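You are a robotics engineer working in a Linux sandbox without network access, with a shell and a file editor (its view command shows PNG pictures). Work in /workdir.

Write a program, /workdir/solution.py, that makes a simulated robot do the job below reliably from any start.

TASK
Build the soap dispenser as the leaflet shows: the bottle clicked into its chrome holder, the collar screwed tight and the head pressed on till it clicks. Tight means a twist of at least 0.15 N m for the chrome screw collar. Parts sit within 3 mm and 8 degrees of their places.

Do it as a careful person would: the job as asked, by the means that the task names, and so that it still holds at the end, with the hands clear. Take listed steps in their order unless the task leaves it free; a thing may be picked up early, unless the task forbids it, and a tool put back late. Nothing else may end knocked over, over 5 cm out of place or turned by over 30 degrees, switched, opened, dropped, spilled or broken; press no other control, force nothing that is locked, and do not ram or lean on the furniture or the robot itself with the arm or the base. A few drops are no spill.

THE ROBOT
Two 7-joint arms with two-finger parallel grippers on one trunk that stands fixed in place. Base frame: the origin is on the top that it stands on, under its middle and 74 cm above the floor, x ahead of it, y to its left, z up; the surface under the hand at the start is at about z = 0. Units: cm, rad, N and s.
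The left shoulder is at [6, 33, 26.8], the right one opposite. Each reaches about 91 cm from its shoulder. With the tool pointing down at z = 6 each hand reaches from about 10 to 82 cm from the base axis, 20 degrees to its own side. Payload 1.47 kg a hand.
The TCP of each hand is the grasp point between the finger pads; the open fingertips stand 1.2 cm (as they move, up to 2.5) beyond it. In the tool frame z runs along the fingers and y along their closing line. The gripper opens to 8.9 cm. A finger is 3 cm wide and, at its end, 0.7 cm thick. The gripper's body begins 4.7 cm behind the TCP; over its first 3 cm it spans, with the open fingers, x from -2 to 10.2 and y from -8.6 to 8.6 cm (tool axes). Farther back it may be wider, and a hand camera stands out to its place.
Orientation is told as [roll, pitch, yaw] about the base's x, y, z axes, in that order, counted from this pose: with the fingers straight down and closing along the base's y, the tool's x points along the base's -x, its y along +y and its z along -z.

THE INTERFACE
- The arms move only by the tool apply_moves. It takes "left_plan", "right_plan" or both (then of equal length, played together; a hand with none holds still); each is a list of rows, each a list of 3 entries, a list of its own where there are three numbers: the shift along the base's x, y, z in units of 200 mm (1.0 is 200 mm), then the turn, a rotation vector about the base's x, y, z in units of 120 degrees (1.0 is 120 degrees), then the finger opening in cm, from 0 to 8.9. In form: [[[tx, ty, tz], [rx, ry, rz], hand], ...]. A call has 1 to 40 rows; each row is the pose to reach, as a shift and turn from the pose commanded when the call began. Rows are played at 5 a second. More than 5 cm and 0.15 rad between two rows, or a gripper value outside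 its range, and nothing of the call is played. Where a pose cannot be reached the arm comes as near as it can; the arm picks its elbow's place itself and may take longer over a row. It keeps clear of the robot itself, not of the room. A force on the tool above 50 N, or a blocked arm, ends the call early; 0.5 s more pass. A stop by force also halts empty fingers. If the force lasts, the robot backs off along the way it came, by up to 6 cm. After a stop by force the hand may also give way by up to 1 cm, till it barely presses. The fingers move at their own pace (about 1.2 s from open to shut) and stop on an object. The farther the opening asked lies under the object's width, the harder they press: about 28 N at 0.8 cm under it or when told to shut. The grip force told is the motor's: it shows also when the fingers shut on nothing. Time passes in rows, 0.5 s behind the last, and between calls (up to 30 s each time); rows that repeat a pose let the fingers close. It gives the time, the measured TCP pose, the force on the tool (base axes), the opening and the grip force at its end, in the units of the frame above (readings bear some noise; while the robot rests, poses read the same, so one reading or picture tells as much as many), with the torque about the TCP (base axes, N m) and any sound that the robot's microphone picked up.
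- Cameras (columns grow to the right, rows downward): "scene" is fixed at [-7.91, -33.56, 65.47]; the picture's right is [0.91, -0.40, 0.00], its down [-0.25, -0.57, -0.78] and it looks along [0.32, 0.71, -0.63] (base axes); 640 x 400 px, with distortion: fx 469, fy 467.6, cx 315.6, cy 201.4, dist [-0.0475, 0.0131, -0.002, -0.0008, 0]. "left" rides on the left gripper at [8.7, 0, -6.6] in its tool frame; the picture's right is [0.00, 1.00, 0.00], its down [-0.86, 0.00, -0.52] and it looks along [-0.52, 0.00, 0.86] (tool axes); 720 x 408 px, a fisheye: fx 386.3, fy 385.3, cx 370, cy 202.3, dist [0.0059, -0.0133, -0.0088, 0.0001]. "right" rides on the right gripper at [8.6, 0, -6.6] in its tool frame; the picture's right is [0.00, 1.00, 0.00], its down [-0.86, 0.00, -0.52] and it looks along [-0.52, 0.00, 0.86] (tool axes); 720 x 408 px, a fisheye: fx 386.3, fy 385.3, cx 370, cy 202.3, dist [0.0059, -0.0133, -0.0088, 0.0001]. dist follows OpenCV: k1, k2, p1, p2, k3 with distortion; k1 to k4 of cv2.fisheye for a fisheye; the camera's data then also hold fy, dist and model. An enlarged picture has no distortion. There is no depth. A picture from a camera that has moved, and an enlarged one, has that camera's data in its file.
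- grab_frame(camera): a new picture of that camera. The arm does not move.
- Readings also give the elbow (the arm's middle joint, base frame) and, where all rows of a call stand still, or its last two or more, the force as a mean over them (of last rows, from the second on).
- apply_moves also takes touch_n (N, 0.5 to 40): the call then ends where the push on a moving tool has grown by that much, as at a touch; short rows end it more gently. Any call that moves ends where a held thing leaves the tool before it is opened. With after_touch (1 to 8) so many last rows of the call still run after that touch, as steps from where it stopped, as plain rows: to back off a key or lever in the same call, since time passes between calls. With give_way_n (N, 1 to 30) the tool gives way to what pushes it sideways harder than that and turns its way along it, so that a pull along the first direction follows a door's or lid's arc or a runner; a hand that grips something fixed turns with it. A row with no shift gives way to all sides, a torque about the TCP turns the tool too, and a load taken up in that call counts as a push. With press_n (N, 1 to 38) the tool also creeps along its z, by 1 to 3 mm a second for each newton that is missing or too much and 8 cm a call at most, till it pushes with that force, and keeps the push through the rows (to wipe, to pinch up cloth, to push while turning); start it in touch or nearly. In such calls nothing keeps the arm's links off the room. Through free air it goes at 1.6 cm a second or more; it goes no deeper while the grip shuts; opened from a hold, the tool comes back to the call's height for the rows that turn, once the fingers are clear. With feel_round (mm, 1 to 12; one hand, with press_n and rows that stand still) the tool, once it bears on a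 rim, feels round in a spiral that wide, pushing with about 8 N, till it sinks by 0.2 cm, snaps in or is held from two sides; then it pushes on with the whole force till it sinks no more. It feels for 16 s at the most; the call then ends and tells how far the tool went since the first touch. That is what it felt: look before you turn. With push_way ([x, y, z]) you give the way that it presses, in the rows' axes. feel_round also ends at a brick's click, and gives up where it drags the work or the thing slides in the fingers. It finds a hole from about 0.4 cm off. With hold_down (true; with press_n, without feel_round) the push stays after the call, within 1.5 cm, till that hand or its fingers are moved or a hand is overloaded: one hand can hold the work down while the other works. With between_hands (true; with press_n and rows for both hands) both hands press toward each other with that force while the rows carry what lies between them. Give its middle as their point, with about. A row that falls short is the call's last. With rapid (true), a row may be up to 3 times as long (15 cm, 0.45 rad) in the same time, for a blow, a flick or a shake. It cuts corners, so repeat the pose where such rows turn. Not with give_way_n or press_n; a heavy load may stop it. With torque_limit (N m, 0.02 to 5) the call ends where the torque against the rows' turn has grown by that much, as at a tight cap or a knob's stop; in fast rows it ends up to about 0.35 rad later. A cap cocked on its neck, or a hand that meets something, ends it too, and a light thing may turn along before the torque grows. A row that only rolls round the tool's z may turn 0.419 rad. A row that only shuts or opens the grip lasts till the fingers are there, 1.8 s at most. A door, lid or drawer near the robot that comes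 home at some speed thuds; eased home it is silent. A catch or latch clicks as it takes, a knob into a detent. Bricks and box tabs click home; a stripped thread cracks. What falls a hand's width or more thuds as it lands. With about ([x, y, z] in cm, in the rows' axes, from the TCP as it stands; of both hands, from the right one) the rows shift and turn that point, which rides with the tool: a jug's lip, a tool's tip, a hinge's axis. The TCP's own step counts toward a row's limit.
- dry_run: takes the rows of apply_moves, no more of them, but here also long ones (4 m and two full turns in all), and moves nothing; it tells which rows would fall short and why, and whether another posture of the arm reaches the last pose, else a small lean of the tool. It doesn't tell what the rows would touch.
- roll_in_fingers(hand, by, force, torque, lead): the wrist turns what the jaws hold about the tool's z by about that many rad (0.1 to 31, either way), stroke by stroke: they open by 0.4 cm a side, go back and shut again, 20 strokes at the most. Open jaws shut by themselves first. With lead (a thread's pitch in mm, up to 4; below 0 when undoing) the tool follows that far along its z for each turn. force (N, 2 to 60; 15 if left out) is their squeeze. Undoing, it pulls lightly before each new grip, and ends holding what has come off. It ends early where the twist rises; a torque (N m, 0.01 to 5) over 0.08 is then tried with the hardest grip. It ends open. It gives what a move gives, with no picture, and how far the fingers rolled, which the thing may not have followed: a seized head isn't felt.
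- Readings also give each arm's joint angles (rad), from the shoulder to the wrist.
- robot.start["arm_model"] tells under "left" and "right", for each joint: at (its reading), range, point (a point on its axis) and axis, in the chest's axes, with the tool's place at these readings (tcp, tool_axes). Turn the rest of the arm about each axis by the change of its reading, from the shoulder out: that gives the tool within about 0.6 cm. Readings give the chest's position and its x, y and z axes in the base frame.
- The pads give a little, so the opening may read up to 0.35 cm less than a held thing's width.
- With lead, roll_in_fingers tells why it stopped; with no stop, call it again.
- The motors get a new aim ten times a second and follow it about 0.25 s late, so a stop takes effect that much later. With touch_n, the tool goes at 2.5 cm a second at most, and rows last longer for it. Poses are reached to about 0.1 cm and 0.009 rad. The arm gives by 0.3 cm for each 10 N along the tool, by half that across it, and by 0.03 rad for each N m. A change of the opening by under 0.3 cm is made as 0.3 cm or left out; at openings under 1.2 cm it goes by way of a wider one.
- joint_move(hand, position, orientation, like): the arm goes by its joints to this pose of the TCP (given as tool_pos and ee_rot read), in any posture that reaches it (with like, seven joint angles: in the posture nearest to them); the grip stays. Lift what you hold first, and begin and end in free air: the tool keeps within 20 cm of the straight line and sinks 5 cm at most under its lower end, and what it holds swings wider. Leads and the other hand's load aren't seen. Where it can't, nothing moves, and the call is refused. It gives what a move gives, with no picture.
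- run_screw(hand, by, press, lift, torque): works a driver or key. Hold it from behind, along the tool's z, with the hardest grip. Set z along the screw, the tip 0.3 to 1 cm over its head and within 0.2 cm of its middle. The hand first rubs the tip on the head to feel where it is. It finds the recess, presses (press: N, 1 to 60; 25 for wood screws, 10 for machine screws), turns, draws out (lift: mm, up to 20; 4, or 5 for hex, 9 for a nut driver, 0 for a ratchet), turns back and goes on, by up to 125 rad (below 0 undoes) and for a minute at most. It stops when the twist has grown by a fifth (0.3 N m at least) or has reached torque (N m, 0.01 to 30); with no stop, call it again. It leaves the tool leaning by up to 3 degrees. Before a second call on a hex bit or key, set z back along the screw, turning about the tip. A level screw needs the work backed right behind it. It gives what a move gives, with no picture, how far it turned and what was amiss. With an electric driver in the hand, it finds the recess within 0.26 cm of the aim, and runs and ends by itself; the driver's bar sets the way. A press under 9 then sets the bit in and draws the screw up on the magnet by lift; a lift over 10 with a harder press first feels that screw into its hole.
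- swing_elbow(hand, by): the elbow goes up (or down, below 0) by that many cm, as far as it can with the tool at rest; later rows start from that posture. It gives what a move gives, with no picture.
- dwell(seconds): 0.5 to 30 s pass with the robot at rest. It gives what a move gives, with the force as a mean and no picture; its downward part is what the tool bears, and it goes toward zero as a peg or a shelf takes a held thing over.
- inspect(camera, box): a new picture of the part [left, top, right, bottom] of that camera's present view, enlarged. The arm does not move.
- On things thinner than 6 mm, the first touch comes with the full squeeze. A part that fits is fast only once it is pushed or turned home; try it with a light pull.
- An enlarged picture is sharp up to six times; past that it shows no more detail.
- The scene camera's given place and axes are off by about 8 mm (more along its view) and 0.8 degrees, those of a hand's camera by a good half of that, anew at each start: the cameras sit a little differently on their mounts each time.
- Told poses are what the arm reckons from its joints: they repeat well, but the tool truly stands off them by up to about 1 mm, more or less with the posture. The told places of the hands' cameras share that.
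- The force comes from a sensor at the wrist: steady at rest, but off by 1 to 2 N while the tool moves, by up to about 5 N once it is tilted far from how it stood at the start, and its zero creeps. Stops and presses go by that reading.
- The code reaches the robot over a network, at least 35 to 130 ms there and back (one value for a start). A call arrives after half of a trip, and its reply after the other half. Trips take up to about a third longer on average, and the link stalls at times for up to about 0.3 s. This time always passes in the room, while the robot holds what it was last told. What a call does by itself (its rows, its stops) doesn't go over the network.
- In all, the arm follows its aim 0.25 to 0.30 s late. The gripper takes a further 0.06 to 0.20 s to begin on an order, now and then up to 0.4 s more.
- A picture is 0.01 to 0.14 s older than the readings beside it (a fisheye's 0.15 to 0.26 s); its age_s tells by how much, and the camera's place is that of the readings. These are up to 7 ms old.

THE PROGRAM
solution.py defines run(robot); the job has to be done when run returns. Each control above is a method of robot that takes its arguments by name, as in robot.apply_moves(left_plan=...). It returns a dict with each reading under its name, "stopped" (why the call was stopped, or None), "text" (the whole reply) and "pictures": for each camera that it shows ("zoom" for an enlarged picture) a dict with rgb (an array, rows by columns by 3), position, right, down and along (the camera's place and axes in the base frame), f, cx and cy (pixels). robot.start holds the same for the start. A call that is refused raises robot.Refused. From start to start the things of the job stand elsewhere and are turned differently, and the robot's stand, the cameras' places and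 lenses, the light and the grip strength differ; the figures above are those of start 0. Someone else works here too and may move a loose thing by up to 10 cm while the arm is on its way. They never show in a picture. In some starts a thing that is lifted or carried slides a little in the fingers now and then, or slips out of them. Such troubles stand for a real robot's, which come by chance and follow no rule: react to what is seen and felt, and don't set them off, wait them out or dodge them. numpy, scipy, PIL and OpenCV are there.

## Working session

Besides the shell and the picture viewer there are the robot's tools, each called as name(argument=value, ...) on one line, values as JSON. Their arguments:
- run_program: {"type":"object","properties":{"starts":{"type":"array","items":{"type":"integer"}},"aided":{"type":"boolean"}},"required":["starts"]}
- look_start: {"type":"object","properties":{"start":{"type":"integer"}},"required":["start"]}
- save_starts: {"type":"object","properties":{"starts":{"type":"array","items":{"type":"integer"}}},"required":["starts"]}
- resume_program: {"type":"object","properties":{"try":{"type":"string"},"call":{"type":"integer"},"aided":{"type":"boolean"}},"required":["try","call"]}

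Start 0 reads:
t: 0.0
left_tool_pos: [39.06, 45.61, 30.56]
left_ee_rot: [0.0, 0.0, -0.004]
left_force: [0.0, 0.0, 0.0]
left_moment: [0.0, 0.0, 0.0]
left_opening: 8.88
left_gripper_force: 0.1
left_joint angles: [-1.026, -0.508, 0.525, 2.224, 0.25, 1.374, 2.531]
left_elbow: [2.91, 22.9, 54.6]
right_tool_pos: [45.71, 7.22, 26.12]
right_ee_rot: [0.0, 0.0, 0.0]
right_force: [0.0, 0.0, 0.0]
right_moment: [0.0, 0.0, 0.0]
right_opening: 8.88
right_gripper_force: 0.1
right_joint angles: [0.726, 0.309, 0.079, 1.552, -0.024, 1.283, -2.334]
right_elbow: [16.1, -23.51, 53.1]
chest position: [-0.01, -0.0, 26.8]
chest axes: [[1.0, -0.0004, 0.0], [0.0004, 1.0, 0.0], [0.0, 0.0, 1.0]]
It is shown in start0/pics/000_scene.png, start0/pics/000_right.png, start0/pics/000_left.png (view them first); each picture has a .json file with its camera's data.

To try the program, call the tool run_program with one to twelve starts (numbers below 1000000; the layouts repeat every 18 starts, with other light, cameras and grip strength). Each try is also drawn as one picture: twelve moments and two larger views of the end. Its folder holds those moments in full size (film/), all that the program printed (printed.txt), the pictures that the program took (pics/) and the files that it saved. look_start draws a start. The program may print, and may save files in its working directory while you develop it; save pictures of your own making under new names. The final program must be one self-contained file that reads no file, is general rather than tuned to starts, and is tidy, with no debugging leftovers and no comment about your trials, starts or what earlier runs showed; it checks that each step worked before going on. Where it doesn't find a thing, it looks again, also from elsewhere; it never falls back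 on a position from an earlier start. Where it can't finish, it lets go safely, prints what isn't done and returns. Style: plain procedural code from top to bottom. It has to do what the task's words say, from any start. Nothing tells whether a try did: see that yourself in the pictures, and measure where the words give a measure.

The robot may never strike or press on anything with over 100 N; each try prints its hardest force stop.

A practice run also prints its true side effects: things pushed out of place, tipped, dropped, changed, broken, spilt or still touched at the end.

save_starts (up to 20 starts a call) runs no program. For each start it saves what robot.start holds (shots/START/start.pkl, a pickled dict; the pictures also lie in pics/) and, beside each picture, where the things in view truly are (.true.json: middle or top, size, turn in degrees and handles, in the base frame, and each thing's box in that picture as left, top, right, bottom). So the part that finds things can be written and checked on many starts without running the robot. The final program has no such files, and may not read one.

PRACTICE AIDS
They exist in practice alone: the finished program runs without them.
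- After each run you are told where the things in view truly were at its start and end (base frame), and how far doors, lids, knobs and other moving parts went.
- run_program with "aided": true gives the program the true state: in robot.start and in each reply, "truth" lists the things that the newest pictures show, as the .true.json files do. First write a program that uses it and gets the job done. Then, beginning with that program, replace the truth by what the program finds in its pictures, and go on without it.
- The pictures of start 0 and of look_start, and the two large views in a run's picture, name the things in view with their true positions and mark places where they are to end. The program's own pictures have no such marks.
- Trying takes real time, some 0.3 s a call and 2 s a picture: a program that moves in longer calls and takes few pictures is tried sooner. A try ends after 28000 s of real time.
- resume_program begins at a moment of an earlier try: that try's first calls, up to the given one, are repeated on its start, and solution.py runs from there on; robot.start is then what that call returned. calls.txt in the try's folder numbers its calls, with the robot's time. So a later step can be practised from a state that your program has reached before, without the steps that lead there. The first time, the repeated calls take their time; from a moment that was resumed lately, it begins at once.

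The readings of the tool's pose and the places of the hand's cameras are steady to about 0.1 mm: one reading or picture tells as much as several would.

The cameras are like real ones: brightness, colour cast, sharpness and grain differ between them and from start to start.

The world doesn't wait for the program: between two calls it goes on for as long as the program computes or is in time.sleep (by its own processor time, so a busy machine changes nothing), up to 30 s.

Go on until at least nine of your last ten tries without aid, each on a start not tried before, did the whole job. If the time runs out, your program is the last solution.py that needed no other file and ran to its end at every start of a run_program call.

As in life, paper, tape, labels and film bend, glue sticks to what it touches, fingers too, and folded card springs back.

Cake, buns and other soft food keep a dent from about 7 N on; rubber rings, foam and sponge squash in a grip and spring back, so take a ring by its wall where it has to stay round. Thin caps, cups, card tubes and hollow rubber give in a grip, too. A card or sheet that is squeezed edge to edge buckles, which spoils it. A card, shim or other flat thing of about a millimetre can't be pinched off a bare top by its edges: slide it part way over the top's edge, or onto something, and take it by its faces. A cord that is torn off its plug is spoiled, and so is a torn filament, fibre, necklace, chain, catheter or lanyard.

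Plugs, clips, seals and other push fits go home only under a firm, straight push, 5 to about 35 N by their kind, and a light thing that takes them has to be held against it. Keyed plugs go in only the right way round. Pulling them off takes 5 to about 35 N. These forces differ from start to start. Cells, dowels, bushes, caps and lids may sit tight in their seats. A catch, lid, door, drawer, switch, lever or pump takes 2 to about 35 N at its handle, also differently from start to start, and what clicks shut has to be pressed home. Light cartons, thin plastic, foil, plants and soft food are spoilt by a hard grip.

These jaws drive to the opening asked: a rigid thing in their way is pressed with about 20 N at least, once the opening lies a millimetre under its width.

```bash
cd /workdir; ls -laR . | head -50; cat start0/pics/*.json; nproc; free -g
```

```text
.:
total 16
drwxr-xr-x  4 agent agent 4096 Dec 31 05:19 .
drwxr-xr-x 22 root  root  4096 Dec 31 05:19 ..
drwxr-xr-x  2 agent agent 4096 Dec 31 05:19 pics
drwxr-xr-x  3 agent agent 4096 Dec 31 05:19 start0

./pics:
total 8
drwxr-xr-x 2 agent agent 4096 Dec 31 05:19 .
drwxr-xr-x 4 agent agent 4096 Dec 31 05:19 ..

./start0:
total 12
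drwxr-xr-x 3 agent agent 4096 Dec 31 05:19 .
drwxr-xr-x 4 agent agent 4096 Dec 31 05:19 ..
drwxr-xr-x 2 agent agent 4096 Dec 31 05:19 pics

./start0/pics:
total 1196
drwxr-xr-x 2 agent agent   4096 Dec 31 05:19 .
drwxr-xr-x 3 agent agent   4096 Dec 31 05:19 ..
-rw-r--r-- 1 agent agent    270 Jan  1  1970 000_left.json
-rw-r--r-- 1 agent agent 433730 Jan  1  1970 000_left.png
-rw-r--r-- 1 agent agent    267 Jan  1  1970 000_right.json
-rw-r--r-- 1 agent agent 425130 Jan  1  1970 000_right.png
-rw-r--r-- 1 agent agent    275 Jan  1  1970 000_scene.json
-rw-r--r-- 1 agent agent 340592 Jan  1  1970 000_scene.png
{"position": [30.38, 45.53, 37.2], "right": [0.0023, 1.0, -0.0001], "down": [0.8569, -0.0019, 0.5156], "along": [0.5156, -0.0013, -0.8569], "f": 386.3, "cx": 370.0, "cy": 202.3, "fy": 385.3, "dist": [0.0059, -0.0133, -0.0088, 0.0001], "model": "fisheye", "age_s": 0.226}{"position": [37.08, 7.17, 32.72], "right": [-0.0005, 1.0, 0.0001], "down": [0.8569, 0.0004, 0.5155], "along": [0.5155, 0.0004, -0.8569], "f": 386.3, "cx": 370.0, "cy": 202.3, "fy": 385.3, "dist": [0.0059, -0.0133, -0.0088, 0.0001], "model": "fisheye", "age_s": 0.18}{"position": [-7.91, -33.56, 65.47], "right": [0.9146, -0.4042, 0.0], "down": [-0.2528, -0.5719, -0.7804], "along": [0.3155, 0.7138, -0.6253], "f": 469.0, "cx": 315.6, "cy": 201.4, "fy": 467.6, "dist": [-0.0475, 0.0131, -0.002, -0.0008, 0], "model": "radial", "age_s": 0.075}2
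               total        used        free      shared  buff/cache   available
Mem:               3           0           3           0           0           3
Swap:              0           0           0
```

View /workdir/start0/pics/000_scene.png

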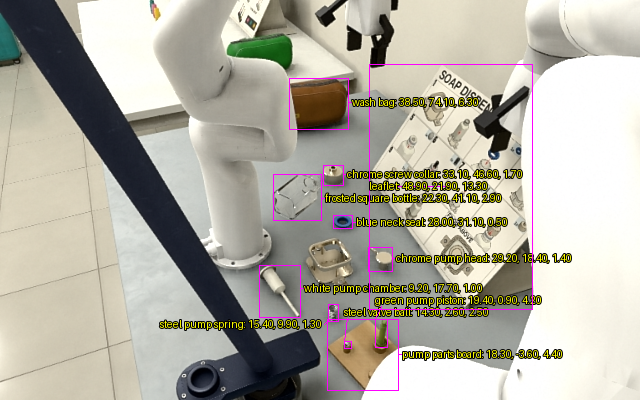

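View /workdir/start0/pics/000_right.png

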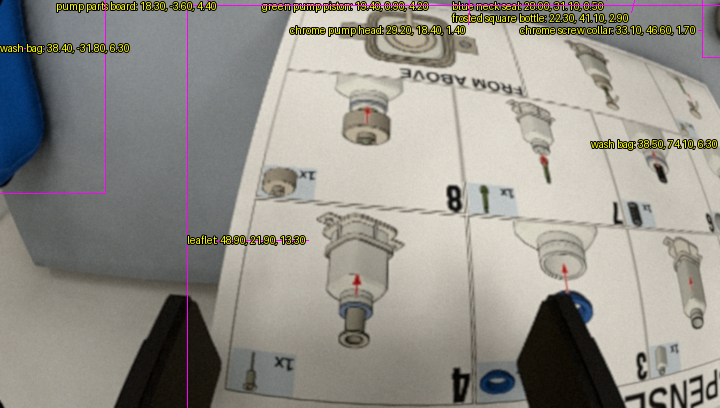

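View /workdir/start0/pics/000_left.png

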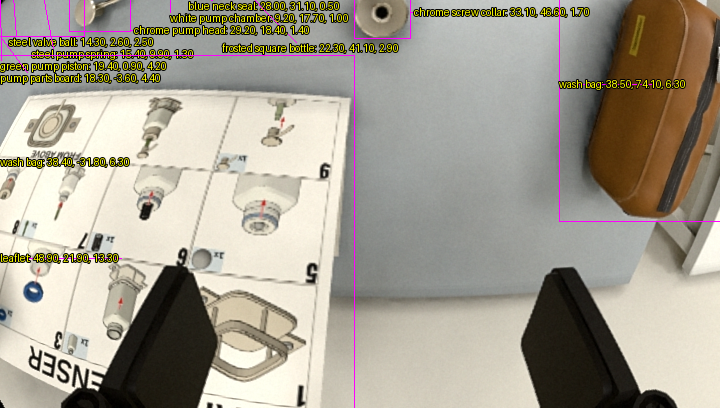

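save_starts(starts=[0,1,2,3,4,5,6,7,8,9,10,11,12,13,14,15,16,17])

```text
shots/0: start.pkl, pics/000_scene.true.json, pics/000_right.true.json, pics/000_left.true.json
shots/1: start.pkl, pics/000_scene.true.json, pics/000_right.true.json, pics/000_left.true.json
shots/2: start.pkl, pics/000_scene.true.json, pics/000_right.true.json, pics/000_left.true.json
shots/3: start.pkl, pics/000_scene.true.json, pics/000_right.true.json, pics/000_left.true.json
shots/4: start.pkl, pics/000_scene.true.json, pics/000_right.true.json, pics/000_left.true.json
shots/5: start.pkl, pics/000_scene.true.json, pics/000_right.true.json, pics/000_left.true.json
shots/6: start.pkl, pics/000_scene.true.json, pics/000_right.true.json, pics/000_left.true.json
shots/7: start.pkl, pics/000_scene.true.json, pics/000_right.true.json, pics/000_left.true.json
shots/8: start.pkl, pics/000_scene.true.json, pics/000_right.true.json, pics/000_left.true.json
shots/9: start.pkl, pics/000_scene.true.json, pics/000_right.true.json, pics/000_left.true.json
shots/10: start.pkl, pics/000_scene.true.json, pics/000_right.true.json, pics/000_left.true.json
shots/11: start.pkl, pics/000_scene.true.json, pics/000_right.true.json, pics/000_left.true.json
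shots/12: start.pkl, pics/000_scene.true.json, pics/000_right.true.json, pics/000_left.true.json
shots/13: start.pkl, pics/000_scene.true.json, pics/000_right.true.json, pics/000_left.true.json
shots/14: start.pkl, pics/000_scene.true.json, pics/000_right.true.json, pics/000_left.true.json
shots/15: start.pkl, pics/000_scene.true.json, pics/000_right.true.json, pics/000_left.true.json
shots/16: start.pkl, pics/000_scene.true.json, pics/000_right.true.json, pics/000_left.true.json
shots/17: start.pkl, pics/000_scene.true.json, pics/000_right.true.json, pics/000_left.true.json
```

```bash
cd /workdir; ls shots/0 shots/0/pics; cat shots/0/pics/000_scene.true.json; echo; python3 -c "
import pickle
d=pickle.load(open('shots/0/start.pkl','rb'))
for k,v in d.items():
    if k!='pictures': print(k,':',v)
for k,v in d['pictures'].items(): print(k,{a:(b if a!='rgb' else b.shape) for a,b in v.items()})
"; python3 -c "import cv2,scipy,numpy,sys;print(cv2.__version__,scipy.__version__,numpy.__version__,sys.version)"; pip list 2>/dev/null
```

```text
shots/0:
pics
start.pkl

shots/0/pics:
000_left.json
000_left.png
000_left.true.json
000_right.json
000_right.png
000_right.true.json
000_scene.json
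000_scene.png
000_scene.true.json
{"time_s": 0.0, "things": [{"name": "blue neck seal", "centre": [28.0, 31.1, 0.5], "size": [3.8, 3.8, 0.9], "yaw": 54.0, "tilt": 0, "foot_top_z": [0.0, 0.9], "box": [333, 215, 352, 228]}, {"name": "white pump chamber", "centre": [9.2, 17.7, 1.0], "size": [3.4, 3.2, 11.0], "yaw": -171.0, "tilt": 83, "foot_top_z": [-1.3, 3.2], "box": [259, 265, 300, 317]}, {"name": "steel valve ball", "centre": [14.3, 2.6, 2.5], "size": [1.1, 1.1, 1.1], "yaw": -77.0, "tilt": 0, "foot_top_z": [1.9, 3.0], "box": [344, 341, 351, 348]}, {"name": "steel pump spring", "centre": [15.4, 9.9, 1.3], "size": [1.6, 1.6, 2.6], "yaw": 132.0, "tilt": 0, "foot_top_z": [0.0, 2.6], "box": [328, 304, 338, 321]}, {"name": "green pump piston", "centre": [19.4, 0.9, 4.2], "size": [1.6, 1.6, 6.8], "yaw": -77.0, "tilt": 0, "foot_top_z": [0.8, 7.6], "box": [375, 319, 387, 347]}, {"name": "frosted square bottle", "centre": [22.3, 41.1, 2.9], "size": [5.8, 5.8, 11.4], "yaw": 3.0, "tilt": 90, "foot_top_z": [0.0, 5.8], "box": [273, 174, 321, 220]}, {"name": "chrome screw collar", "centre": [33.1, 46.6, 1.7], "size": [4.6, 4.6, 3.4], "yaw": 88.0, "tilt": 0, "foot_top_z": [0.0, 3.4], "box": [323, 165, 343, 185]}, {"name": "chrome pump head", "centre": [29.2, 18.4, 1.4], "size": [3.1, 6.5, 2.8], "yaw": -174.0, "tilt": 0, "foot_top_z": [0.0, 2.8], "box": [368, 247, 392, 271]}, {"name": "leaflet", "centre": [48.9, 21.9, 13.3], "size": [42.0, 19.3, 26.5], "yaw": -96.0, "tilt": 0, "foot_top_z": [0.0, 26.5], "box": [369, 64, 532, 309]}, {"name": "wash bag", "centre": [38.5, 74.1, 6.3], "size": [23.2, 9.8, 12.6], "yaw": -6.0, "tilt": 0, "foot_top_z": [0.0, 12.6], "box": [289, 78, 348, 129]}, {"name": "pump parts board", "centre": [18.3, -3.6, 4.4], "size": [19.0, 9.0, 8.8], "yaw": -77.0, "tilt":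 0, "foot_top_z": [0.0, 8.8], "box": [327, 319, 398, 390]}, {"name": "wash bag", "centre": [38.4, -31.8, 6.3], "size": [23.2, 9.8, 12.6], "yaw": 6.0, "tilt": 0, "foot_top_z": [0.0, 12.6]}]}
stopped : None
text : t: 0.0
left_tool_pos: [39.06, 45.61, 30.56]
left_ee_rot: [0.0, 0.0, -0.004]
left_force: [0.0, 0.0, 0.0]
left_moment: [0.0, 0.0, 0.0]
left_opening: 8.88
left_gripper_force: 0.1
left_joint angles: [-1.026, -0.508, 0.525, 2.224, 0.25, 1.374, 2.531]
left_elbow: [2.91, 22.9, 54.6]
right_tool_pos: [45.71, 7.22, 26.12]
right_ee_rot: [0.0, 0.0, 0.0]
right_force: [0.0, 0.0, 0.0]
right_moment: [0.0, 0.0, 0.0]
right_opening: 8.88
right_gripper_force: 0.1
right_joint angles: [0.726, 0.309, 0.079, 1.552, -0.024, 1.283, -2.334]
right_elbow: [16.1, -23.51, 53.1]
chest position: [-0.01, -0.0, 26.8]
chest axes: [[1.0, -0.0004, 0.0], [0.0004, 1.0, 0.0], [0.0, 0.0, 1.0]]
t : 0.0
left_tool_pos : [39.06, 45.61, 30.56]
left_ee_rot : [0.0, 0.0, -0.004]
left_force : [0.0, 0.0, 0.0]
left_moment : [0.0, 0.0, 0.0]
left_opening : 8.88
left_gripper_force : 0.1
left_joint angles : [-1.026, -0.508, 0.525, 2.224, 0.25, 1.374, 2.531]
left_elbow : [2.91, 22.9, 54.6]
right_tool_pos : [45.71, 7.22, 26.12]
right_ee_rot : [0.0, 0.0, 0.0]
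right_force : [0.0, 0.0, 0.0]
right_moment : [0.0, 0.0, 0.0]
right_opening : 8.88
right_gripper_force : 0.1
right_joint angles : [0.726, 0.309, 0.079, 1.552, -0.024, 1.283, -2.334]
right_elbow : [16.1, -23.51, 53.1]
chest position : [-0.01, -0.0, 26.8]
chest axes : [[1.0, -0.0004, 0.0], [0.0004, 1.0, 0.0], [0.0, 0.0, 1.0]]
arm_model : {'left': {'at': [-1.02538, -0.50719, 0.525, 2.22303, 0.25045, 1.37323, 2.5316], 'range': [[-3.05433, 3.05433], [-2.02458, 2.05949], [-3.05433, 3.05433], [-0.05236, 3.15905], [-3.05433, 3.05433], [-1.65806, 3.10669], [-3.05433, 3.05433]], 'point': [[6.0, 33.0, 0.0], [6.0, 33.0, 0.0], [-1.38, 20.83, 25.61], [2.93, 22.86, 27.82], [32.82, 41.28, 28.45], [32.82, 41.28, 28.45], [39.06, 45.61, 18.75]], 'axis': [[0.0, 0.0, -1.0], [-0.8549, 0.5188, 0.0], [0.252, 0.4153, -0.8741], [-0.5124, 0.8235, 0.2435], [-0.8054, -0.5593, 0.1965], [-0.5703, 0.8215, 0.0005], [0.0005, -0.0003, 1.0]], 'slides': [False, False, False, False, False, False, False], 'tcp': [39.05, 45.62, 3.77], 'tool_axes': [[-1.0, 0.0032, 0.0005], [0.0032, 1.0, 0.0003], [-0.0005, 0.0003, -1.0]]}, 'right': {'at': [0.72606, 0.3091, 0.07906, 1.55107, -0.02478, 1.28247, -2.33298], 'range': [[-3.05433, 3.05433], [-2.02458, 2.05949], [-3.05433, 3.05433], [-0.05236, 3.15905], [-3.05433, 3.05433], [-1.65806, 3.10669], [-3.05433, 3.05433]], 'point': [[6.0, -33.0, 0.0], [6.0, -33.0, 0.0], [12.66, -27.08, 27.92], [16.12, -23.46, 26.32], [40.46, 1.74, 24.02], [40.46, 1.74, 24.02], [45.71, 7.24, 14.32]], 'axis': [[0.0, 0.0, 1.0], [-0.6639, 0.7478, 0.0], [0.2274, 0.2019, 0.9526], [-0.718, 0.6956, 0.024], [0.6622, 0.6934, -0.2843], [-0.7231, 0.6907, 0.0003], [-0.0001, 0.0003, -1.0]], 'slides': [False, False, False, False, False, False, False], 'tcp': [45.7, 7.24, -0.66], 'tool_axes': [[-1.0, 0.0003, 0.0001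], [0.0003, 1.0, 0.0003], [-0.0001, 0.0003, -1.0]]}}
scene {'position': array([ -7.91, -33.56,  65.47]), 'right': array([ 0.9146, -0.4042,  0.    ]), 'down': array([-0.2528, -0.5719, -0.7804]), 'along': array([ 0.3155,  0.7138, -0.6253]), 'f': 469.0, 'cx': 315.6, 'cy': 201.4, 'fy': 467.6, 'dist': array([-0.0475,  0.0131, -0.002 , -0.0008,  0.    ]), 'model': 'radial', 'age_s': 0.075, 'rgb': (400, 640, 3)}
right {'position': array([37.08,  7.17, 32.72]), 'right': array([-5.e-04,  1.e+00,  1.e-04]), 'down': array([8.569e-01, 4.000e-04, 5.155e-01]), 'along': array([ 5.155e-01,  4.000e-04, -8.569e-01]), 'f': 386.3, 'cx': 370.0, 'cy': 202.3, 'fy': 385.3, 'dist': array([ 0.0059, -0.0133, -0.0088,  0.0001]), 'model': 'fisheye', 'age_s': 0.18, 'rgb': (408, 720, 3)}
left {'position': array([30.38, 45.53, 37.2 ]), 'right': array([ 2.3e-03,  1.0e+00, -1.0e-04]), 'down': array([ 0.8569, -0.0019,  0.5156]), 'along': array([ 0.5156, -0.0013, -0.8569]), 'f': 386.3, 'cx': 370.0, 'cy': 202.3, 'fy': 385.3, 'dist': array([ 0.0059, -0.0133, -0.0088,  0.0001]), 'model': 'fisheye', 'age_s': 0.226, 'rgb': (408, 720, 3)}
4.12.0 1.16.1 2.3.5 3.13.15 (main, Aug  5 2026, 12:25:43) [GCC 15.3.0]
```

```bash
cd /workdir; python3 -c "
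import pickle,json,cv2,numpy as np
ims=[]
for s in range(18):
    d=pickle.load(open(f'shots/{s}/start.pkl','rb'))
    im=d['pictures']['scene']['rgb'][:,:,::-1].copy()
    cv2.putText(im,str(s),(5,30),0,1,(0,0,255),2)
    ims.append(im)
    print('==',s,d['left_tool_pos'],d['left_ee_rot'],d['right_tool_pos'],d['right_ee_rot'],d['pictures']['scene']['position'],d['pictures']['scene']['along'], d['chest position'])
    T={}
    for c in ['scene','left','right']:
        for t in json.load(open(f'shots/{s}/pics/000_{c}.true.json'))['things']:
            T[(t['name'],tuple(t['centre']))]=t
    for t in T.values(): print('   ',t['name'],t['centre'],t['size'],t['yaw'],t['tilt'],t['foot_top_z'],{k:v for k,v in t.items() if k not in ('name','centre','size','yaw','tilt','foot_top_z','box')})
for k in range(3):
    cv2.imwrite(f'/tmp/m{k}.png',np.vstack([np.hstack(ims[k*6+i*2:k*6+i*2+2]) for i in range(3)]))
"
```

```text
== 0 [39.06, 45.61, 30.56] [0.0, 0.0, -0.004] [45.71, 7.22, 26.12] [0.0, 0.0, 0.0] [ -7.91 -33.56  65.47] [ 0.3155  0.7138 -0.6253] [-0.01, -0.0, 26.8]
    blue neck seal [28.0, 31.1, 0.5] [3.8, 3.8, 0.9] 54.0 0 [0.0, 0.9] {}
    white pump chamber [9.2, 17.7, 1.0] [3.4, 3.2, 11.0] -171.0 83 [-1.3, 3.2] {}
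    steel valve ball [14.3, 2.6, 2.5] [1.1, 1.1, 1.1] -77.0 0 [1.9, 3.0] {}
    steel pump spring [15.4, 9.9, 1.3] [1.6, 1.6, 2.6] 132.0 0 [0.0, 2.6] {}
    green pump piston [19.4, 0.9, 4.2] [1.6, 1.6, 6.8] -77.0 0 [0.8, 7.6] {}
    frosted square bottle [22.3, 41.1, 2.9] [5.8, 5.8, 11.4] 3.0 90 [0.0, 5.8] {}
    chrome screw collar [33.1, 46.6, 1.7] [4.6, 4.6, 3.4] 88.0 0 [0.0, 3.4] {}
    chrome pump head [29.2, 18.4, 1.4] [3.1, 6.5, 2.8] -174.0 0 [0.0, 2.8] {}
    leaflet [48.9, 21.9, 13.3] [42.0, 19.3, 26.5] -96.0 0 [0.0, 26.5] {}
    wash bag [38.5, 74.1, 6.3] [23.2, 9.8, 12.6] -6.0 0 [0.0, 12.6] {}
    pump parts board [18.3, -3.6, 4.4] [19.0, 9.0, 8.8] -77.0 0 [0.0, 8.8] {}
    wash bag [38.4, -31.8, 6.3] [23.2, 9.8, 12.6] 6.0 0 [0.0, 12.6] {}
== 1 [36.17, 53.65, 26.26] [0.0, 0.0, 0.0] [46.19, 2.88, 29.94] [0.0, 0.0, -0.002] [-32.16 -38.71 103.06] [ 0.5071  0.4922 -0.7075] [0.02, 0.01, 26.79]
    blue neck seal [41.7, 24.3, 0.5] [3.8, 3.8, 0.9] -21.0 0 [0.0, 0.9] {}
    white pump chamber [31.0, 20.4, 2.6] [3.4, 3.2, 11.0] -128.0 64 [-1.4, 6.6] {}
    steel valve ball [15.4, 11.0, 2.5] [1.1, 1.1, 1.1] -82.0 0 [1.9, 3.0] {}
    steel pump spring [23.5, 14.4, 0.8] [1.6, 1.6, 2.6] 106.0 90 [-0.4, 1.9] {}
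    green pump piston [20.4, 8.9, 4.2] [1.6, 1.6, 6.8] -82.0 0 [0.8, 7.6] {}
    frosted square bottle [39.2, 37.9, 2.9] [5.8, 5.8, 11.4] -94.0 90 [0.0, 5.8] {}
    chrome screw collar [38.8, 15.5, 1.7] [4.6, 4.6, 3.4] 153.0 0 [0.0, 3.4] {}
    chrome pump head [30.5, 6.9, 1.4] [3.1, 6.5, 2.8] -51.0 0 [0.0, 2.8] {}
    leaflet [60.2, 15.4, 13.3] [42.0, 19.3, 26.5] -95.0 0 [0.0, 26.5] {}
    wash bag [48.5, 74.1, 6.3] [23.2, 9.8, 12.6] -6.0 0 [0.0, 12.6] {}
    pump parts board [18.8, 4.4, 4.4] [19.0, 9.0, 8.8] -82.0 0 [0.0, 8.8] {}
    wash bag [48.4, -31.8, 6.3] [23.2, 9.8, 12.6] 6.0 0 [0.0, 12.6] {}
== 2 [35.67, 53.22, 32.54] [-0.002, 0.0, 0.0] [46.25, 2.01, 31.47] [0.0, 0.0, 0.0] [-18.42 -21.64  84.47] [ 0.4141  0.483  -0.7715] [0.01, -0.01, 26.8]
    blue neck seal [31.8, 38.0, 0.5] [3.8, 3.8, 0.9] 35.0 0 [0.0, 0.9] {}
    white pump chamber [31.3, 16.8, 1.0] [3.4, 3.2, 11.0] -66.0 83 [-1.3, 3.2] {}
    steel valve ball [18.3, 3.8, 2.5] [1.1, 1.1, 1.1] -110.0 0 [1.9, 3.0] {}
    steel pump spring [13.3, -11.2, 2.1] [1.6, 1.6, 2.6] -146.0 0 [0.8, 3.4] {}
    green pump piston [21.6, -0.5, 4.2] [1.6, 1.6, 6.8] -110.0 0 [0.8, 7.6] {}
    frosted square bottle [25.9, 56.6, 2.9] [5.8, 5.8, 11.4] 61.0 90 [0.0, 5.8] {}
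    chrome screw collar [4.7, 18.1, 1.7] [4.6, 4.6, 3.4] 142.0 0 [0.0, 3.4] {}
    chrome pump head [13.7, 14.1, 1.4] [3.1, 6.5, 2.8] -136.0 0 [0.0, 2.8] {}
    wash bag [38.5, 74.1, 6.3] [23.2, 9.8, 12.6] -6.0 0 [0.0, 12.6] {}
    leaflet [50.6, 27.2, 13.3] [42.0, 19.3, 26.5] -91.0 0 [0.0, 26.5] {}
    pump parts board [18.1, -3.6, 4.4] [19.0, 9.0, 8.8] -110.0 0 [0.0, 8.8] {}
    wash bag [38.4, -31.8, 6.3] [23.2, 9.8, 12.6] 6.0 0 [0.0, 12.6] {}
== 3 [46.23, -2.07, 30.81] [0.0, 0.0, 0.0] [40.06, -42.39, 29.89] [-0.002, 0.007, -0.002] [  7.79 -79.77  63.77] [ 0.166   0.7835 -0.5988] [0.01, 0.02, 26.8]
    blue neck seal [33.0, -8.3, 0.5] [3.8, 3.8, 0.9] -1.0 0 [0.0, 0.9] {}
    white pump chamber [23.4, -11.7, 0.9] [3.4, 3.2, 11.0] 47.0 83 [-2.0, 3.9] {}
    steel valve ball [18.0, -37.7, 2.5] [1.1, 1.1, 1.1] -62.0 0 [1.9, 3.0] {}
    steel pump spring [19.7, -2.8, 1.3] [1.6, 1.6, 2.6] -49.0 0 [0.0, 2.6] {}
    green pump piston [23.4, -38.0, 4.2] [1.6, 1.6, 6.8] -62.0 0 [0.8, 7.6] {}
    frosted square bottle [35.6, -21.7, 2.9] [5.8, 5.8, 11.4] -60.0 90 [0.0, 5.8] {}
    chrome screw collar [29.7, 18.6, 1.7] [4.6, 4.6, 3.4] 14.0 0 [0.0, 3.4] {}
    chrome pump head [28.4, -30.5, 1.4] [3.1, 6.5, 2.8] -88.0 0 [0.0, 2.8] {}
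    leaflet [55.0, -15.1, 13.3] [42.0, 19.3, 26.5] -90.0 0 [0.0, 26.5] {}
    pump parts board [23.4, -42.8, 4.4] [19.0, 9.0, 8.8] -62.0 0 [0.0, 8.8] {}
    wash bag [38.4, -71.8, 6.3] [23.2, 9.8, 12.6] 6.0 0 [0.0, 12.6] {}
    wash bag [38.5, 34.1, 6.3] [23.2, 9.8, 12.6] -6.0 0 [0.0, 12.6] {}
== 4 [38.66, -6.41, 28.54] [0.002, 0.0, 0.0] [34.7, -53.86, 34.24] [0.0, 0.0, 0.0] [-21.5   22.05  74.49] [ 0.4881 -0.5343 -0.6901] [-0.0, -0.01, 26.81]
    blue neck seal [35.9, -28.2, 0.5] [3.8, 3.8, 0.9] 27.0 0 [0.0, 0.9] {}
    white pump chamber [19.0, -30.0, 1.0] [3.4, 3.2, 11.0] -124.0 83 [-1.3, 3.2] {}
    steel valve ball [19.9, -41.4, 2.5] [1.1, 1.1, 1.1] -100.0 0 [1.9, 3.0] {}
    steel pump spring [21.8, -14.9, 1.3] [1.6, 1.6, 2.6] 75.0 0 [0.0, 2.6] {}
    green pump piston [23.9, -45.0, 4.2] [1.6, 1.6, 6.8] -100.0 0 [0.8, 7.6] {}
    frosted square bottle [14.3, 1.9, 2.9] [5.8, 5.8, 11.4] -70.0 90 [0.0, 5.8] {}
    chrome screw collar [15.2, -16.4, 1.7] [4.6, 4.6, 3.4] 111.0 0 [0.0, 3.4] {}
    chrome pump head [38.6, -20.3, 1.4] [3.1, 6.5, 2.8] -161.0 0 [0.0, 2.8] {}
    leaflet [55.3, -13.9, 13.3] [42.0, 19.3, 26.5] -84.0 0 [0.0, 26.5] {}
    pump parts board [21.0, -48.7, 4.4] [19.0, 9.0, 8.8] -100.0 0 [0.0, 8.8] {}
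    wash bag [43.4, -76.8, 6.3] [23.2, 9.8, 12.6] 6.0 0 [0.0, 12.6] {}
    wash bag [43.5, 29.1, 6.3] [23.2, 9.8, 12.6] -6.0 0 [0.0, 12.6] {}
== 5 [33.79, 31.62, 35.92] [-0.002, -0.002, -0.005] [39.03, 3.93, 31.33] [0.0, -0.001, -0.002] [-7.12 15.39 94.65] [ 0.3369 -0.0907 -0.9372] [0.0, -0.0, 26.8]
    blue neck seal [37.1, 13.6, 0.5] [3.8, 3.8, 0.9] -9.0 0 [0.0, 0.9] {}
    white pump chamber [26.4, 3.2, 1.3] [3.4, 3.2, 11.0] -42.0 78 [-1.3, 4.0] {}
    steel valve ball [17.9, -1.1, 2.5] [1.1, 1.1, 1.1] -94.0 0 [1.9, 3.0] {}
    steel pump spring [26.5, 11.0, 1.3] [1.6, 1.6, 2.6] 81.0 0 [0.0, 2.6] {}
    green pump piston [22.3, -4.2, 4.2] [1.6, 1.6, 6.8] -94.0 0 [0.8, 7.6] {}
    frosted square bottle [29.2, 21.5, 2.9] [5.8, 5.8, 11.4] 145.0 90 [0.0, 5.8] {}
    chrome screw collar [20.7, 32.1, 1.7] [4.6, 4.6, 3.4] 86.0 0 [0.0, 3.4] {}
    chrome pump head [7.7, -23.0, 1.4] [3.1, 6.5, 2.8] 70.0 0 [0.0, 2.8] {}
    leaflet [53.3, 13.8, 13.3] [42.0, 19.3, 26.5] -85.0 0 [0.0, 26.5] {}
    pump parts board [19.8, -8.2, 4.4] [19.0, 9.0, 8.8] -94.0 0 [0.0, 8.8] {}
    wash bag [38.5, 64.1, 6.3] [23.2, 9.8, 12.6] -6.0 0 [0.0, 12.6] {}
== 6 [46.24, -1.9, 26.22] [0.0, 0.0, 0.0] [47.05, -45.17, 27.19] [0.0, 0.0, 0.0] [-12.19  22.64  87.07] [ 0.4041 -0.4105 -0.8174] [-0.01, -0.01, 26.81]
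    blue neck seal [28.2, -0.1, 0.5] [3.8, 3.8, 0.9] -139.0 0 [0.0, 0.9] {}
    white pump chamber [41.0, -41.2, 1.0] [3.4, 3.2, 11.0] -145.0 83 [-1.3, 3.2] {}
    steel valve ball [17.4, -21.8, 2.5] [1.1, 1.1, 1.1] -83.0 0 [1.9, 3.0] {}
    steel pump spring [27.0, -46.1, 1.3] [1.6, 1.6, 2.6] 43.0 0 [0.0, 2.6] {}
    green pump piston [22.3, -24.0, 4.2] [1.6, 1.6, 6.8] -83.0 0 [0.8, 7.6] {}
    frosted square bottle [12.4, 10.8, 2.9] [5.8, 5.8, 11.4] -42.0 90 [0.0, 5.8] {}
    chrome screw collar [27.2, 8.2, 1.7] [4.6, 4.6, 3.4] -31.0 0 [0.0, 3.4] {}
    chrome pump head [12.6, -2.3, 1.4] [3.1, 6.5, 2.8] -66.0 0 [0.0, 2.8] {}
    leaflet [50.5, -1.6, 13.3] [42.0, 19.3, 26.5] -90.0 0 [0.0, 26.5] {}
    wash bag [38.4, -61.8, 6.3] [23.2, 9.8, 12.6] 6.0 0 [0.0, 12.6] {}
    pump parts board [20.6, -28.4, 4.4] [19.0, 9.0, 8.8] -83.0 0 [0.0, 8.8] {}
== 7 [37.51, 27.14, 34.43] [0.0, 0.001, 0.0] [46.21, -2.65, 31.93] [0.0, 0.0, -0.002] [ 3.3  10.84 98.2 ] [ 0.2005 -0.0114 -0.9796] [-0.01, -0.0, 26.81]
    blue neck seal [38.4, 14.5, 0.5] [3.8, 3.8, 0.9] -30.0 0 [0.0, 0.9] {}
    white pump chamber [23.8, 0.7, 1.0] [3.4, 3.2, 11.0] 109.0 83 [-1.3, 3.2] {}
    steel valve ball [10.6, -7.5, 2.5] [1.1, 1.1, 1.1] -50.0 0 [1.9, 3.0] {}
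    steel pump spring [8.0, 4.1, 1.3] [1.6, 1.6, 2.6] -145.0 0 [0.0, 2.6] {}
    green pump piston [16.0, -6.7, 4.2] [1.6, 1.6, 6.8] -50.0 0 [0.8, 7.6] {}
    frosted square bottle [31.5, 30.8, 2.9] [5.8, 5.8, 11.4] -162.0 90 [0.0, 5.8] {}
    chrome screw collar [15.9, 22.0, 1.7] [4.6, 4.6, 3.4] 84.0 0 [0.0, 3.4] {}
    chrome pump head [28.2, 16.6, 1.4] [3.1, 6.5, 2.8] -13.0 0 [0.0, 2.8] {}
    leaflet [54.6, 10.8, 13.3] [42.0, 19.3, 26.5] -93.0 0 [0.0, 26.5] {}
    pump parts board [16.9, -11.4, 4.4] [19.0, 9.0, 8.8] -50.0 0 [0.0, 8.8] {}
== 8 [34.96, 53.69, 35.0] [-0.002, 0.0, 0.0] [46.15, 3.16, 27.67] [0.0, 0.0, 0.0] [-15.2  -17.48  80.89] [ 0.5589  0.3862 -0.7338] [-0.01, -0.0, 26.79]
    blue neck seal [44.1, 52.1, 0.5] [3.8, 3.8, 0.9] 139.0 0 [0.0, 0.9] {}
    white pump chamber [19.7, 5.4, 1.0] [3.4, 3.2, 11.0] -92.0 83 [-1.3, 3.2] {}
    steel valve ball [38.6, 19.7, 2.5] [1.1, 1.1, 1.1] -95.0 0 [1.9, 3.0] {}
    steel pump spring [13.4, 21.5, 1.3] [1.6, 1.6, 2.6] 176.0 0 [0.0, 2.6] {}
    green pump piston [42.9, 16.6, 4.2] [1.6, 1.6, 6.8] -95.0 0 [0.8, 7.6] {}
    frosted square bottle [33.7, 35.0, 2.9] [5.8, 5.8, 11.4] 59.0 90 [0.0, 5.8] {}
    chrome screw collar [46.7, 33.1, 1.7] [4.6, 4.6, 3.4] -178.0 0 [0.0, 3.4] {}
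    chrome pump head [46.7, -10.3, 1.4] [3.1, 6.5, 2.8] -4.0 0 [0.0, 2.8] {}
    pump parts board [40.4, 12.6, 4.4] [19.0, 9.0, 8.8] -95.0 0 [0.0, 8.8] {}
    leaflet [63.6, 22.7, 13.3] [42.0, 19.3, 26.5] -96.0 0 [0.0, 26.5] {}
    wash bag [48.5, 74.1, 6.3] [23.2, 9.8, 12.6] -6.0 0 [0.0, 12.6] {}
    wash bag [48.4, -31.8, 6.3] [23.2, 9.8, 12.6] 6.0 0 [0.0, 12.6] {}
== 9 [35.33, 38.39, 34.08] [0.0, 0.0, -0.002] [48.93, 2.78, 32.19] [0.0, 0.0, 0.0] [ -9.41 -32.29  71.05] [ 0.4441  0.6291 -0.638 ] [-0.0, -0.0, 26.79]
    blue neck seal [14.2, 56.7, 0.5] [3.8, 3.8, 0.9] -112.0 0 [0.0, 0.9] {}
    white pump chamber [17.1, 31.0, 1.0] [3.4, 3.2, 11.0] 153.0 83 [-1.3, 3.2] {}
    steel valve ball [20.3, 10.5, 2.5] [1.1, 1.1, 1.1] -123.0 0 [1.9, 3.0] {}
    steel pump spring [19.5, 3.5, 2.1] [1.6, 1.6, 2.6] -19.0 0 [0.8, 3.4] {}
    green pump piston [22.6, 5.6, 4.2] [1.6, 1.6, 6.8] -123.0 0 [0.8, 7.6] {}
    frosted square bottle [30.2, 36.0, 2.9] [5.8, 5.8, 11.4] -97.0 90 [0.0, 5.8] {}
    chrome screw collar [43.3, 52.3, 1.7] [4.6, 4.6, 3.4] -100.0 0 [0.0, 3.4] {}
    chrome pump head [12.4, 20.2, 1.4] [3.1, 6.5, 2.8] 45.0 0 [0.0, 2.8] {}
    leaflet [54.1, 15.4, 13.3] [42.0, 19.3, 26.5] -86.0 0 [0.0, 26.5] {}
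    wash bag [43.4, -26.8, 6.3] [23.2, 9.8, 12.6] 6.0 0 [0.0, 12.6] {}
    pump parts board [18.5, 3.3, 4.4] [19.0, 9.0, 8.8] -123.0 0 [0.0, 8.8] {}
== 10 [46.24, -2.11, 28.97] [0.0, 0.0, 0.0] [35.84, -54.07, 35.32] [-0.002, 0.0, 0.0] [ -4.25 -83.16  69.73] [ 0.4322  0.6361 -0.6392] [-0.0, -0.02, 26.79]
    blue neck seal [27.5, -8.0, 0.5] [3.8, 3.8, 0.9] -19.0 0 [0.0, 0.9] {}
    white pump chamber [17.5, -37.8, 1.0] [3.4, 3.2, 11.0] 165.0 83 [-1.3, 3.2] {}
    steel valve ball [28.6, -31.3, 2.5] [1.1, 1.1, 1.1] -95.0 0 [1.9, 3.0] {}
    steel pump spring [16.4, -18.7, 1.3] [1.6, 1.6, 2.6] -139.0 0 [0.0, 2.6] {}
    green pump piston [32.9, -34.5, 4.2] [1.6, 1.6, 6.8] -95.0 0 [0.8, 7.6] {}
    frosted square bottle [38.2, 12.0, 2.9] [5.8, 5.8, 11.4] 57.0 90 [0.0, 5.8] {}
    chrome screw collar [24.4, 12.5, 1.7] [4.6, 4.6, 3.4] -99.0 0 [0.0, 3.4] {}
    chrome pump head [42.1, -49.2, 1.4] [3.1, 6.5, 2.8] 94.0 0 [0.0, 2.8] {}
    wash bag [48.4, -71.8, 6.3] [23.2, 9.8, 12.6] 6.0 0 [0.0, 12.6] {}
    pump parts board [30.3, -38.5, 4.4] [19.0, 9.0, 8.8] -95.0 0 [0.0, 8.8] {}
    leaflet [62.4, -32.0, 13.3] [42.0, 19.3, 26.5] -99.0 0 [0.0, 26.5] {}
    wash bag [48.5, 34.1, 6.3] [23.2, 9.8, 12.6] -6.0 0 [0.0, 12.6] {}
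== 11 [46.27, -1.04, 33.23] [0.0, -0.002, -0.002] [44.45, -48.68, 34.74] [-0.002, -0.002, -0.002] [ 0.62  6.3  99.13] [ 0.3113 -0.2241 -0.9235] [-0.01, -0.01, 26.8]
    blue neck seal [21.4, 2.4, 0.5] [3.8, 3.8, 0.9] -105.0 0 [0.0, 0.9] {}
    white pump chamber [30.4, -20.2, 0.9] [3.4, 3.2, 11.0] -156.0 83 [-2.0, 3.9] {}
    steel valve ball [20.2, -23.3, 2.5] [1.1, 1.1, 1.1] -92.0 0 [1.9, 3.0] {}
    steel pump spring [5.1, -17.7, 1.3] [1.6, 1.6, 2.6] -22.0 0 [0.0, 2.6] {}
    green pump piston [24.7, -26.3, 4.2] [1.6, 1.6, 6.8] -92.0 0 [0.8, 7.6] {}
    frosted square bottle [10.7, -6.4, 2.9] [5.8, 5.8, 11.4] -119.0 90 [0.0, 5.8] {}
    chrome screw collar [27.7, 10.5, 1.7] [4.6, 4.6, 3.4] 28.0 0 [0.0, 3.4] {}
    chrome pump head [18.8, -15.7, 1.4] [3.1, 6.5, 2.8] 85.0 0 [0.0, 2.8] {}
    leaflet [53.4, -3.3, 13.3] [42.0, 19.3, 26.5] -93.0 0 [0.0, 26.5] {}
    wash bag [38.4, -61.8, 6.3] [23.2, 9.8, 12.6] 6.0 0 [0.0, 12.6] {}
    pump parts board [22.4, -30.4, 4.4] [19.0, 9.0, 8.8] -92.0 0 [0.0, 8.8] {}
== 12 [49.0, 2.23, 25.09] [0.002, 0.0, -0.004] [34.94, -30.32, 35.07] [0.0, 0.0, 0.0] [-17.3   31.2   88.14] [ 0.4222 -0.3649 -0.8298] [0.0, -0.01, 26.79]
    blue neck seal [9.8, 18.1, 0.5] [3.8, 3.8, 0.9] -52.0 0 [0.0, 0.9] {}
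    white pump chamber [31.2, -23.3, 1.0] [3.4, 3.2, 11.0] -23.0 83 [-1.3, 3.2] {}
    steel valve ball [16.2, -25.0, 2.5] [1.1, 1.1, 1.1] -92.0 0 [1.9, 3.0] {}
    steel pump spring [19.8, -8.8, 1.8] [1.6, 1.6, 2.6] 120.0 0 [0.5, 3.1] {}
    green pump piston [20.8, -27.9, 4.2] [1.6, 1.6, 6.8] -92.0 0 [0.8, 7.6] {}
    frosted square bottle [14.8, 6.4, 2.9] [5.8, 5.8, 11.4] 70.0 90 [0.0, 5.8] {}
    chrome screw collar [28.1, 12.8, 1.7] [4.6, 4.6, 3.4] 114.0 0 [0.0, 3.4] {}
    chrome pump head [10.6, -8.5, 1.4] [3.1, 6.5, 2.8] 130.0 0 [0.0, 2.8] {}
    leaflet [53.9, -19.0, 13.3] [42.0, 19.3, 26.5] -84.0 0 [0.0, 26.5] {}
    pump parts board [18.4, -32.1, 4.4] [19.0, 9.0, 8.8] -92.0 0 [0.0, 8.8] {}
    wash bag [38.4, -61.8, 6.3] [23.2, 9.8, 12.6] 6.0 0 [0.0, 12.6] {}
== 13 [49.97, 0.32, 32.69] [0.0, 0.0, -0.002] [38.61, -51.14, 31.94] [0.0, 0.0, 0.0] [  2.98 -84.98  68.32] [ 0.3614  0.6833 -0.6344] [0.01, -0.01, 26.78]
    blue neck seal [45.0, -19.1, 0.5] [3.8, 3.8, 0.9] 166.0 0 [0.0, 0.9] {}
    white pump chamber [40.9, -53.8, 1.0] [3.4, 3.2, 11.0] 88.0 83 [-1.8, 3.7] {}
    steel valve ball [29.6, -32.0, 2.5] [1.1, 1.1, 1.1] -90.0 0 [1.9, 3.0] {}
    steel pump spring [15.5, -16.1, 1.3] [1.6, 1.6, 2.6] 60.0 0 [0.0, 2.6] {}
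    green pump piston [34.2, -34.8, 4.2] [1.6, 1.6, 6.8] -90.0 0 [0.8, 7.6] {}
    frosted square bottle [43.9, -32.4, 2.9] [5.8, 5.8, 11.4] -80.0 90 [0.0, 5.8] {}
    chrome screw collar [37.5, 12.3, 1.7] [4.6, 4.6, 3.4] 46.0 0 [0.0, 3.4] {}
    chrome pump head [20.0, -35.8, 1.4] [3.1, 6.5, 2.8] -1.0 0 [0.0, 2.8] {}
    leaflet [63.2, -11.5, 13.3] [42.0, 19.3, 26.5] -86.0 0 [0.0, 26.5] {}
    pump parts board [32.0, -39.0, 4.4] [19.0, 9.0, 8.8] -90.0 0 [0.0, 8.8] {}
    wash bag [48.4, -71.8, 6.3] [23.2, 9.8, 12.6] 6.0 0 [0.0, 12.6] {}
    wash bag [48.5, 34.1, 6.3] [23.2, 9.8, 12.6] -6.0 0 [0.0, 12.6] {}
== 14 [40.23, 32.08, 28.18] [0.0, 0.0, 0.0] [38.2, -8.64, 35.34] [0.0, 0.0, 0.0] [ 15.73 -65.84  59.52] [ 0.1149  0.8067 -0.5798] [0.01, 0.01, 26.79]
    blue neck seal [23.5, 15.3, 0.5] [3.8, 3.8, 0.9] -152.0 0 [0.0, 0.9] {}
    white pump chamber [25.1, -21.5, 1.8] [3.4, 3.2, 11.0] 24.0 83 [-0.5, 4.0] {}
    steel valve ball [18.8, -13.2, 2.5] [1.1, 1.1, 1.1] -57.0 0 [1.9, 3.0] {}
    steel pump spring [36.1, 12.9, 1.3] [1.6, 1.6, 2.6] 99.0 0 [0.0, 2.6] {}
    green pump piston [24.2, -13.1, 4.2] [1.6, 1.6, 6.8] -57.0 0 [0.8, 7.6] {}
    frosted square bottle [21.0, 24.0, 2.9] [5.8, 5.8, 11.4] -23.0 90 [0.0, 5.8] {}
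    chrome screw collar [31.0, 36.3, 1.7] [4.6, 4.6, 3.4] -125.0 0 [0.0, 3.4] {}
    chrome pump head [40.0, 19.4, 1.4] [3.1, 6.5, 2.8] 9.0 0 [0.0, 2.8] {}
    wash bag [43.5, 59.1, 6.3] [23.2, 9.8, 12.6] -6.0 0 [0.0, 12.6] {}
    leaflet [58.0, 5.2, 13.3] [42.0, 19.3, 26.5] -86.0 0 [0.0, 26.5] {}
    pump parts board [24.6, -17.8, 4.4] [19.0, 9.0, 8.8] -57.0 0 [0.0, 8.8] {}
== 15 [46.26, -2.36, 35.1] [-0.002, 0.0, 0.0] [37.26, -54.7, 35.47] [-0.001, 0.0, 0.0] [-2.9  14.12 87.69] [ 0.4478 -0.3659 -0.8158] [0.01, -0.02, 26.81]
    blue neck seal [30.5, -6.0, 0.5] [3.8, 3.8, 0.9] -176.0 0 [0.0, 0.9] {}
    white pump chamber [49.7, -42.4, 1.0] [3.4, 3.2, 11.0] -34.0 83 [-1.3, 3.2] {}
    steel valve ball [27.6, -33.7, 2.5] [1.1, 1.1, 1.1] -84.0 0 [1.9, 3.0] {}
    steel pump spring [15.8, -31.1, 1.3] [1.6, 1.6, 2.6] -63.0 0 [0.0, 2.6] {}
    green pump piston [32.5, -35.9, 4.2] [1.6, 1.6, 6.8] -84.0 0 [0.8, 7.6] {}
    frosted square bottle [14.6, -10.1, 2.9] [5.8, 5.8, 11.4] -178.0 90 [0.0, 5.8] {}
    chrome screw collar [48.5, -11.2, 1.7] [4.6, 4.6, 3.4] -8.0 0 [0.0, 3.4] {}
    chrome pump head [44.8, -25.7, 1.4] [3.1, 6.5, 2.8] -121.0 0 [0.0, 2.8] {}
    leaflet [64.0, -8.2, 13.3] [42.0, 19.3, 26.5] -86.0 0 [0.0, 26.5] {}
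    wash bag [48.4, -71.8, 6.3] [23.2, 9.8, 12.6] 6.0 0 [0.0, 12.6] {}
    pump parts board [30.8, -40.3, 4.4] [19.0, 9.0, 8.8] -84.0 0 [0.0, 8.8] {}
== 16 [40.58, 22.18, 29.36] [0.002, 0.0, -0.002] [38.84, -5.05, 29.61] [-0.002, 0.0, -0.002] [-25.98  44.77  71.94] [ 0.5669 -0.4938 -0.6594] [-0.01, 0.01, 26.79]
    blue neck seal [29.7, 0.9, 0.5] [3.8, 3.8, 0.9] 93.0 0 [0.0, 0.9] {}
    white pump chamber [22.3, 11.0, 1.0] [3.4, 3.2, 11.0] -61.0 83 [-1.3, 3.2] {}
    steel valve ball [17.4, -4.9, 2.5] [1.1, 1.1, 1.1] -111.0 0 [1.9, 3.0] {}
    steel pump spring [35.9, -28.9, 1.3] [1.6, 1.6, 2.6] 95.0 0 [0.0, 2.6] {}
    green pump piston [20.7, -9.2, 4.2] [1.6, 1.6, 6.8] -111.0 0 [0.8, 7.6] {}
    frosted square bottle [17.6, 13.6, 2.9] [5.8, 5.8, 11.4] 113.0 90 [0.0, 5.8] {}
    chrome screw collar [28.7, 31.0, 1.7] [4.6, 4.6, 3.4] -38.0 0 [0.0, 3.4] {}
    chrome pump head [30.1, 10.2, 1.4] [3.1, 6.5, 2.8] 170.0 0 [0.0, 2.8] {}
    leaflet [58.5, 1.0, 13.3] [42.0, 19.3, 26.5] -89.0 0 [0.0, 26.5] {}
    pump parts board [17.2, -12.3, 4.4] [19.0, 9.0, 8.8] -111.0 0 [0.0, 8.8] {}
    wash bag [43.5, 59.1, 6.3] [23.2, 9.8, 12.6] -6.0 0 [0.0, 12.6] {}
== 17 [47.64, 43.31, 27.35] [0.001, 0.0, -0.002] [46.24, -1.59, 28.5] [0.002, -0.002, 0.0] [-23.15 102.93  78.57] [ 0.4589 -0.7105 -0.5334] [-0.0, -0.02, 26.79]
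    blue neck seal [44.2, 13.5, 0.5] [3.8, 3.8, 0.9] 166.0 0 [0.0, 0.9] {}
    white pump chamber [17.3, -7.3, 1.0] [3.4, 3.2, 11.0] 5.0 83 [-1.3, 3.2] {}
    steel valve ball [39.0, 2.4, 2.5] [1.1, 1.1, 1.1] -90.0 0 [1.9, 3.0] {}
    steel pump spring [17.8, 8.2, 1.3] [1.6, 1.6, 2.6] -69.0 0 [0.0, 2.6] {}
    green pump piston [43.6, -0.4, 4.2] [1.6, 1.6, 6.8] -90.0 0 [0.8, 7.6] {}
    frosted square bottle [21.6, 21.9, 2.9] [5.8, 5.8, 11.4] 53.0 90 [0.0, 5.8] {}
    chrome screw collar [20.4, 32.8, 1.7] [4.6, 4.6, 3.4] 158.0 0 [0.0, 3.4] {}
    chrome pump head [38.3, 20.2, 1.4] [3.1, 6.5, 2.8] -113.0 0 [0.0, 2.8] {}
    pump parts board [41.3, -4.6, 4.4] [19.0, 9.0, 8.8] -90.0 0 [0.0, 8.8] {}
    leaflet [62.1, 13.2, 13.3] [42.0, 19.3, 26.5] -85.0 0 [0.0, 26.5] {}
    wash bag [48.5, 64.1, 6.3] [23.2, 9.8, 12.6] -6.0 0 [0.0, 12.6] {}
```

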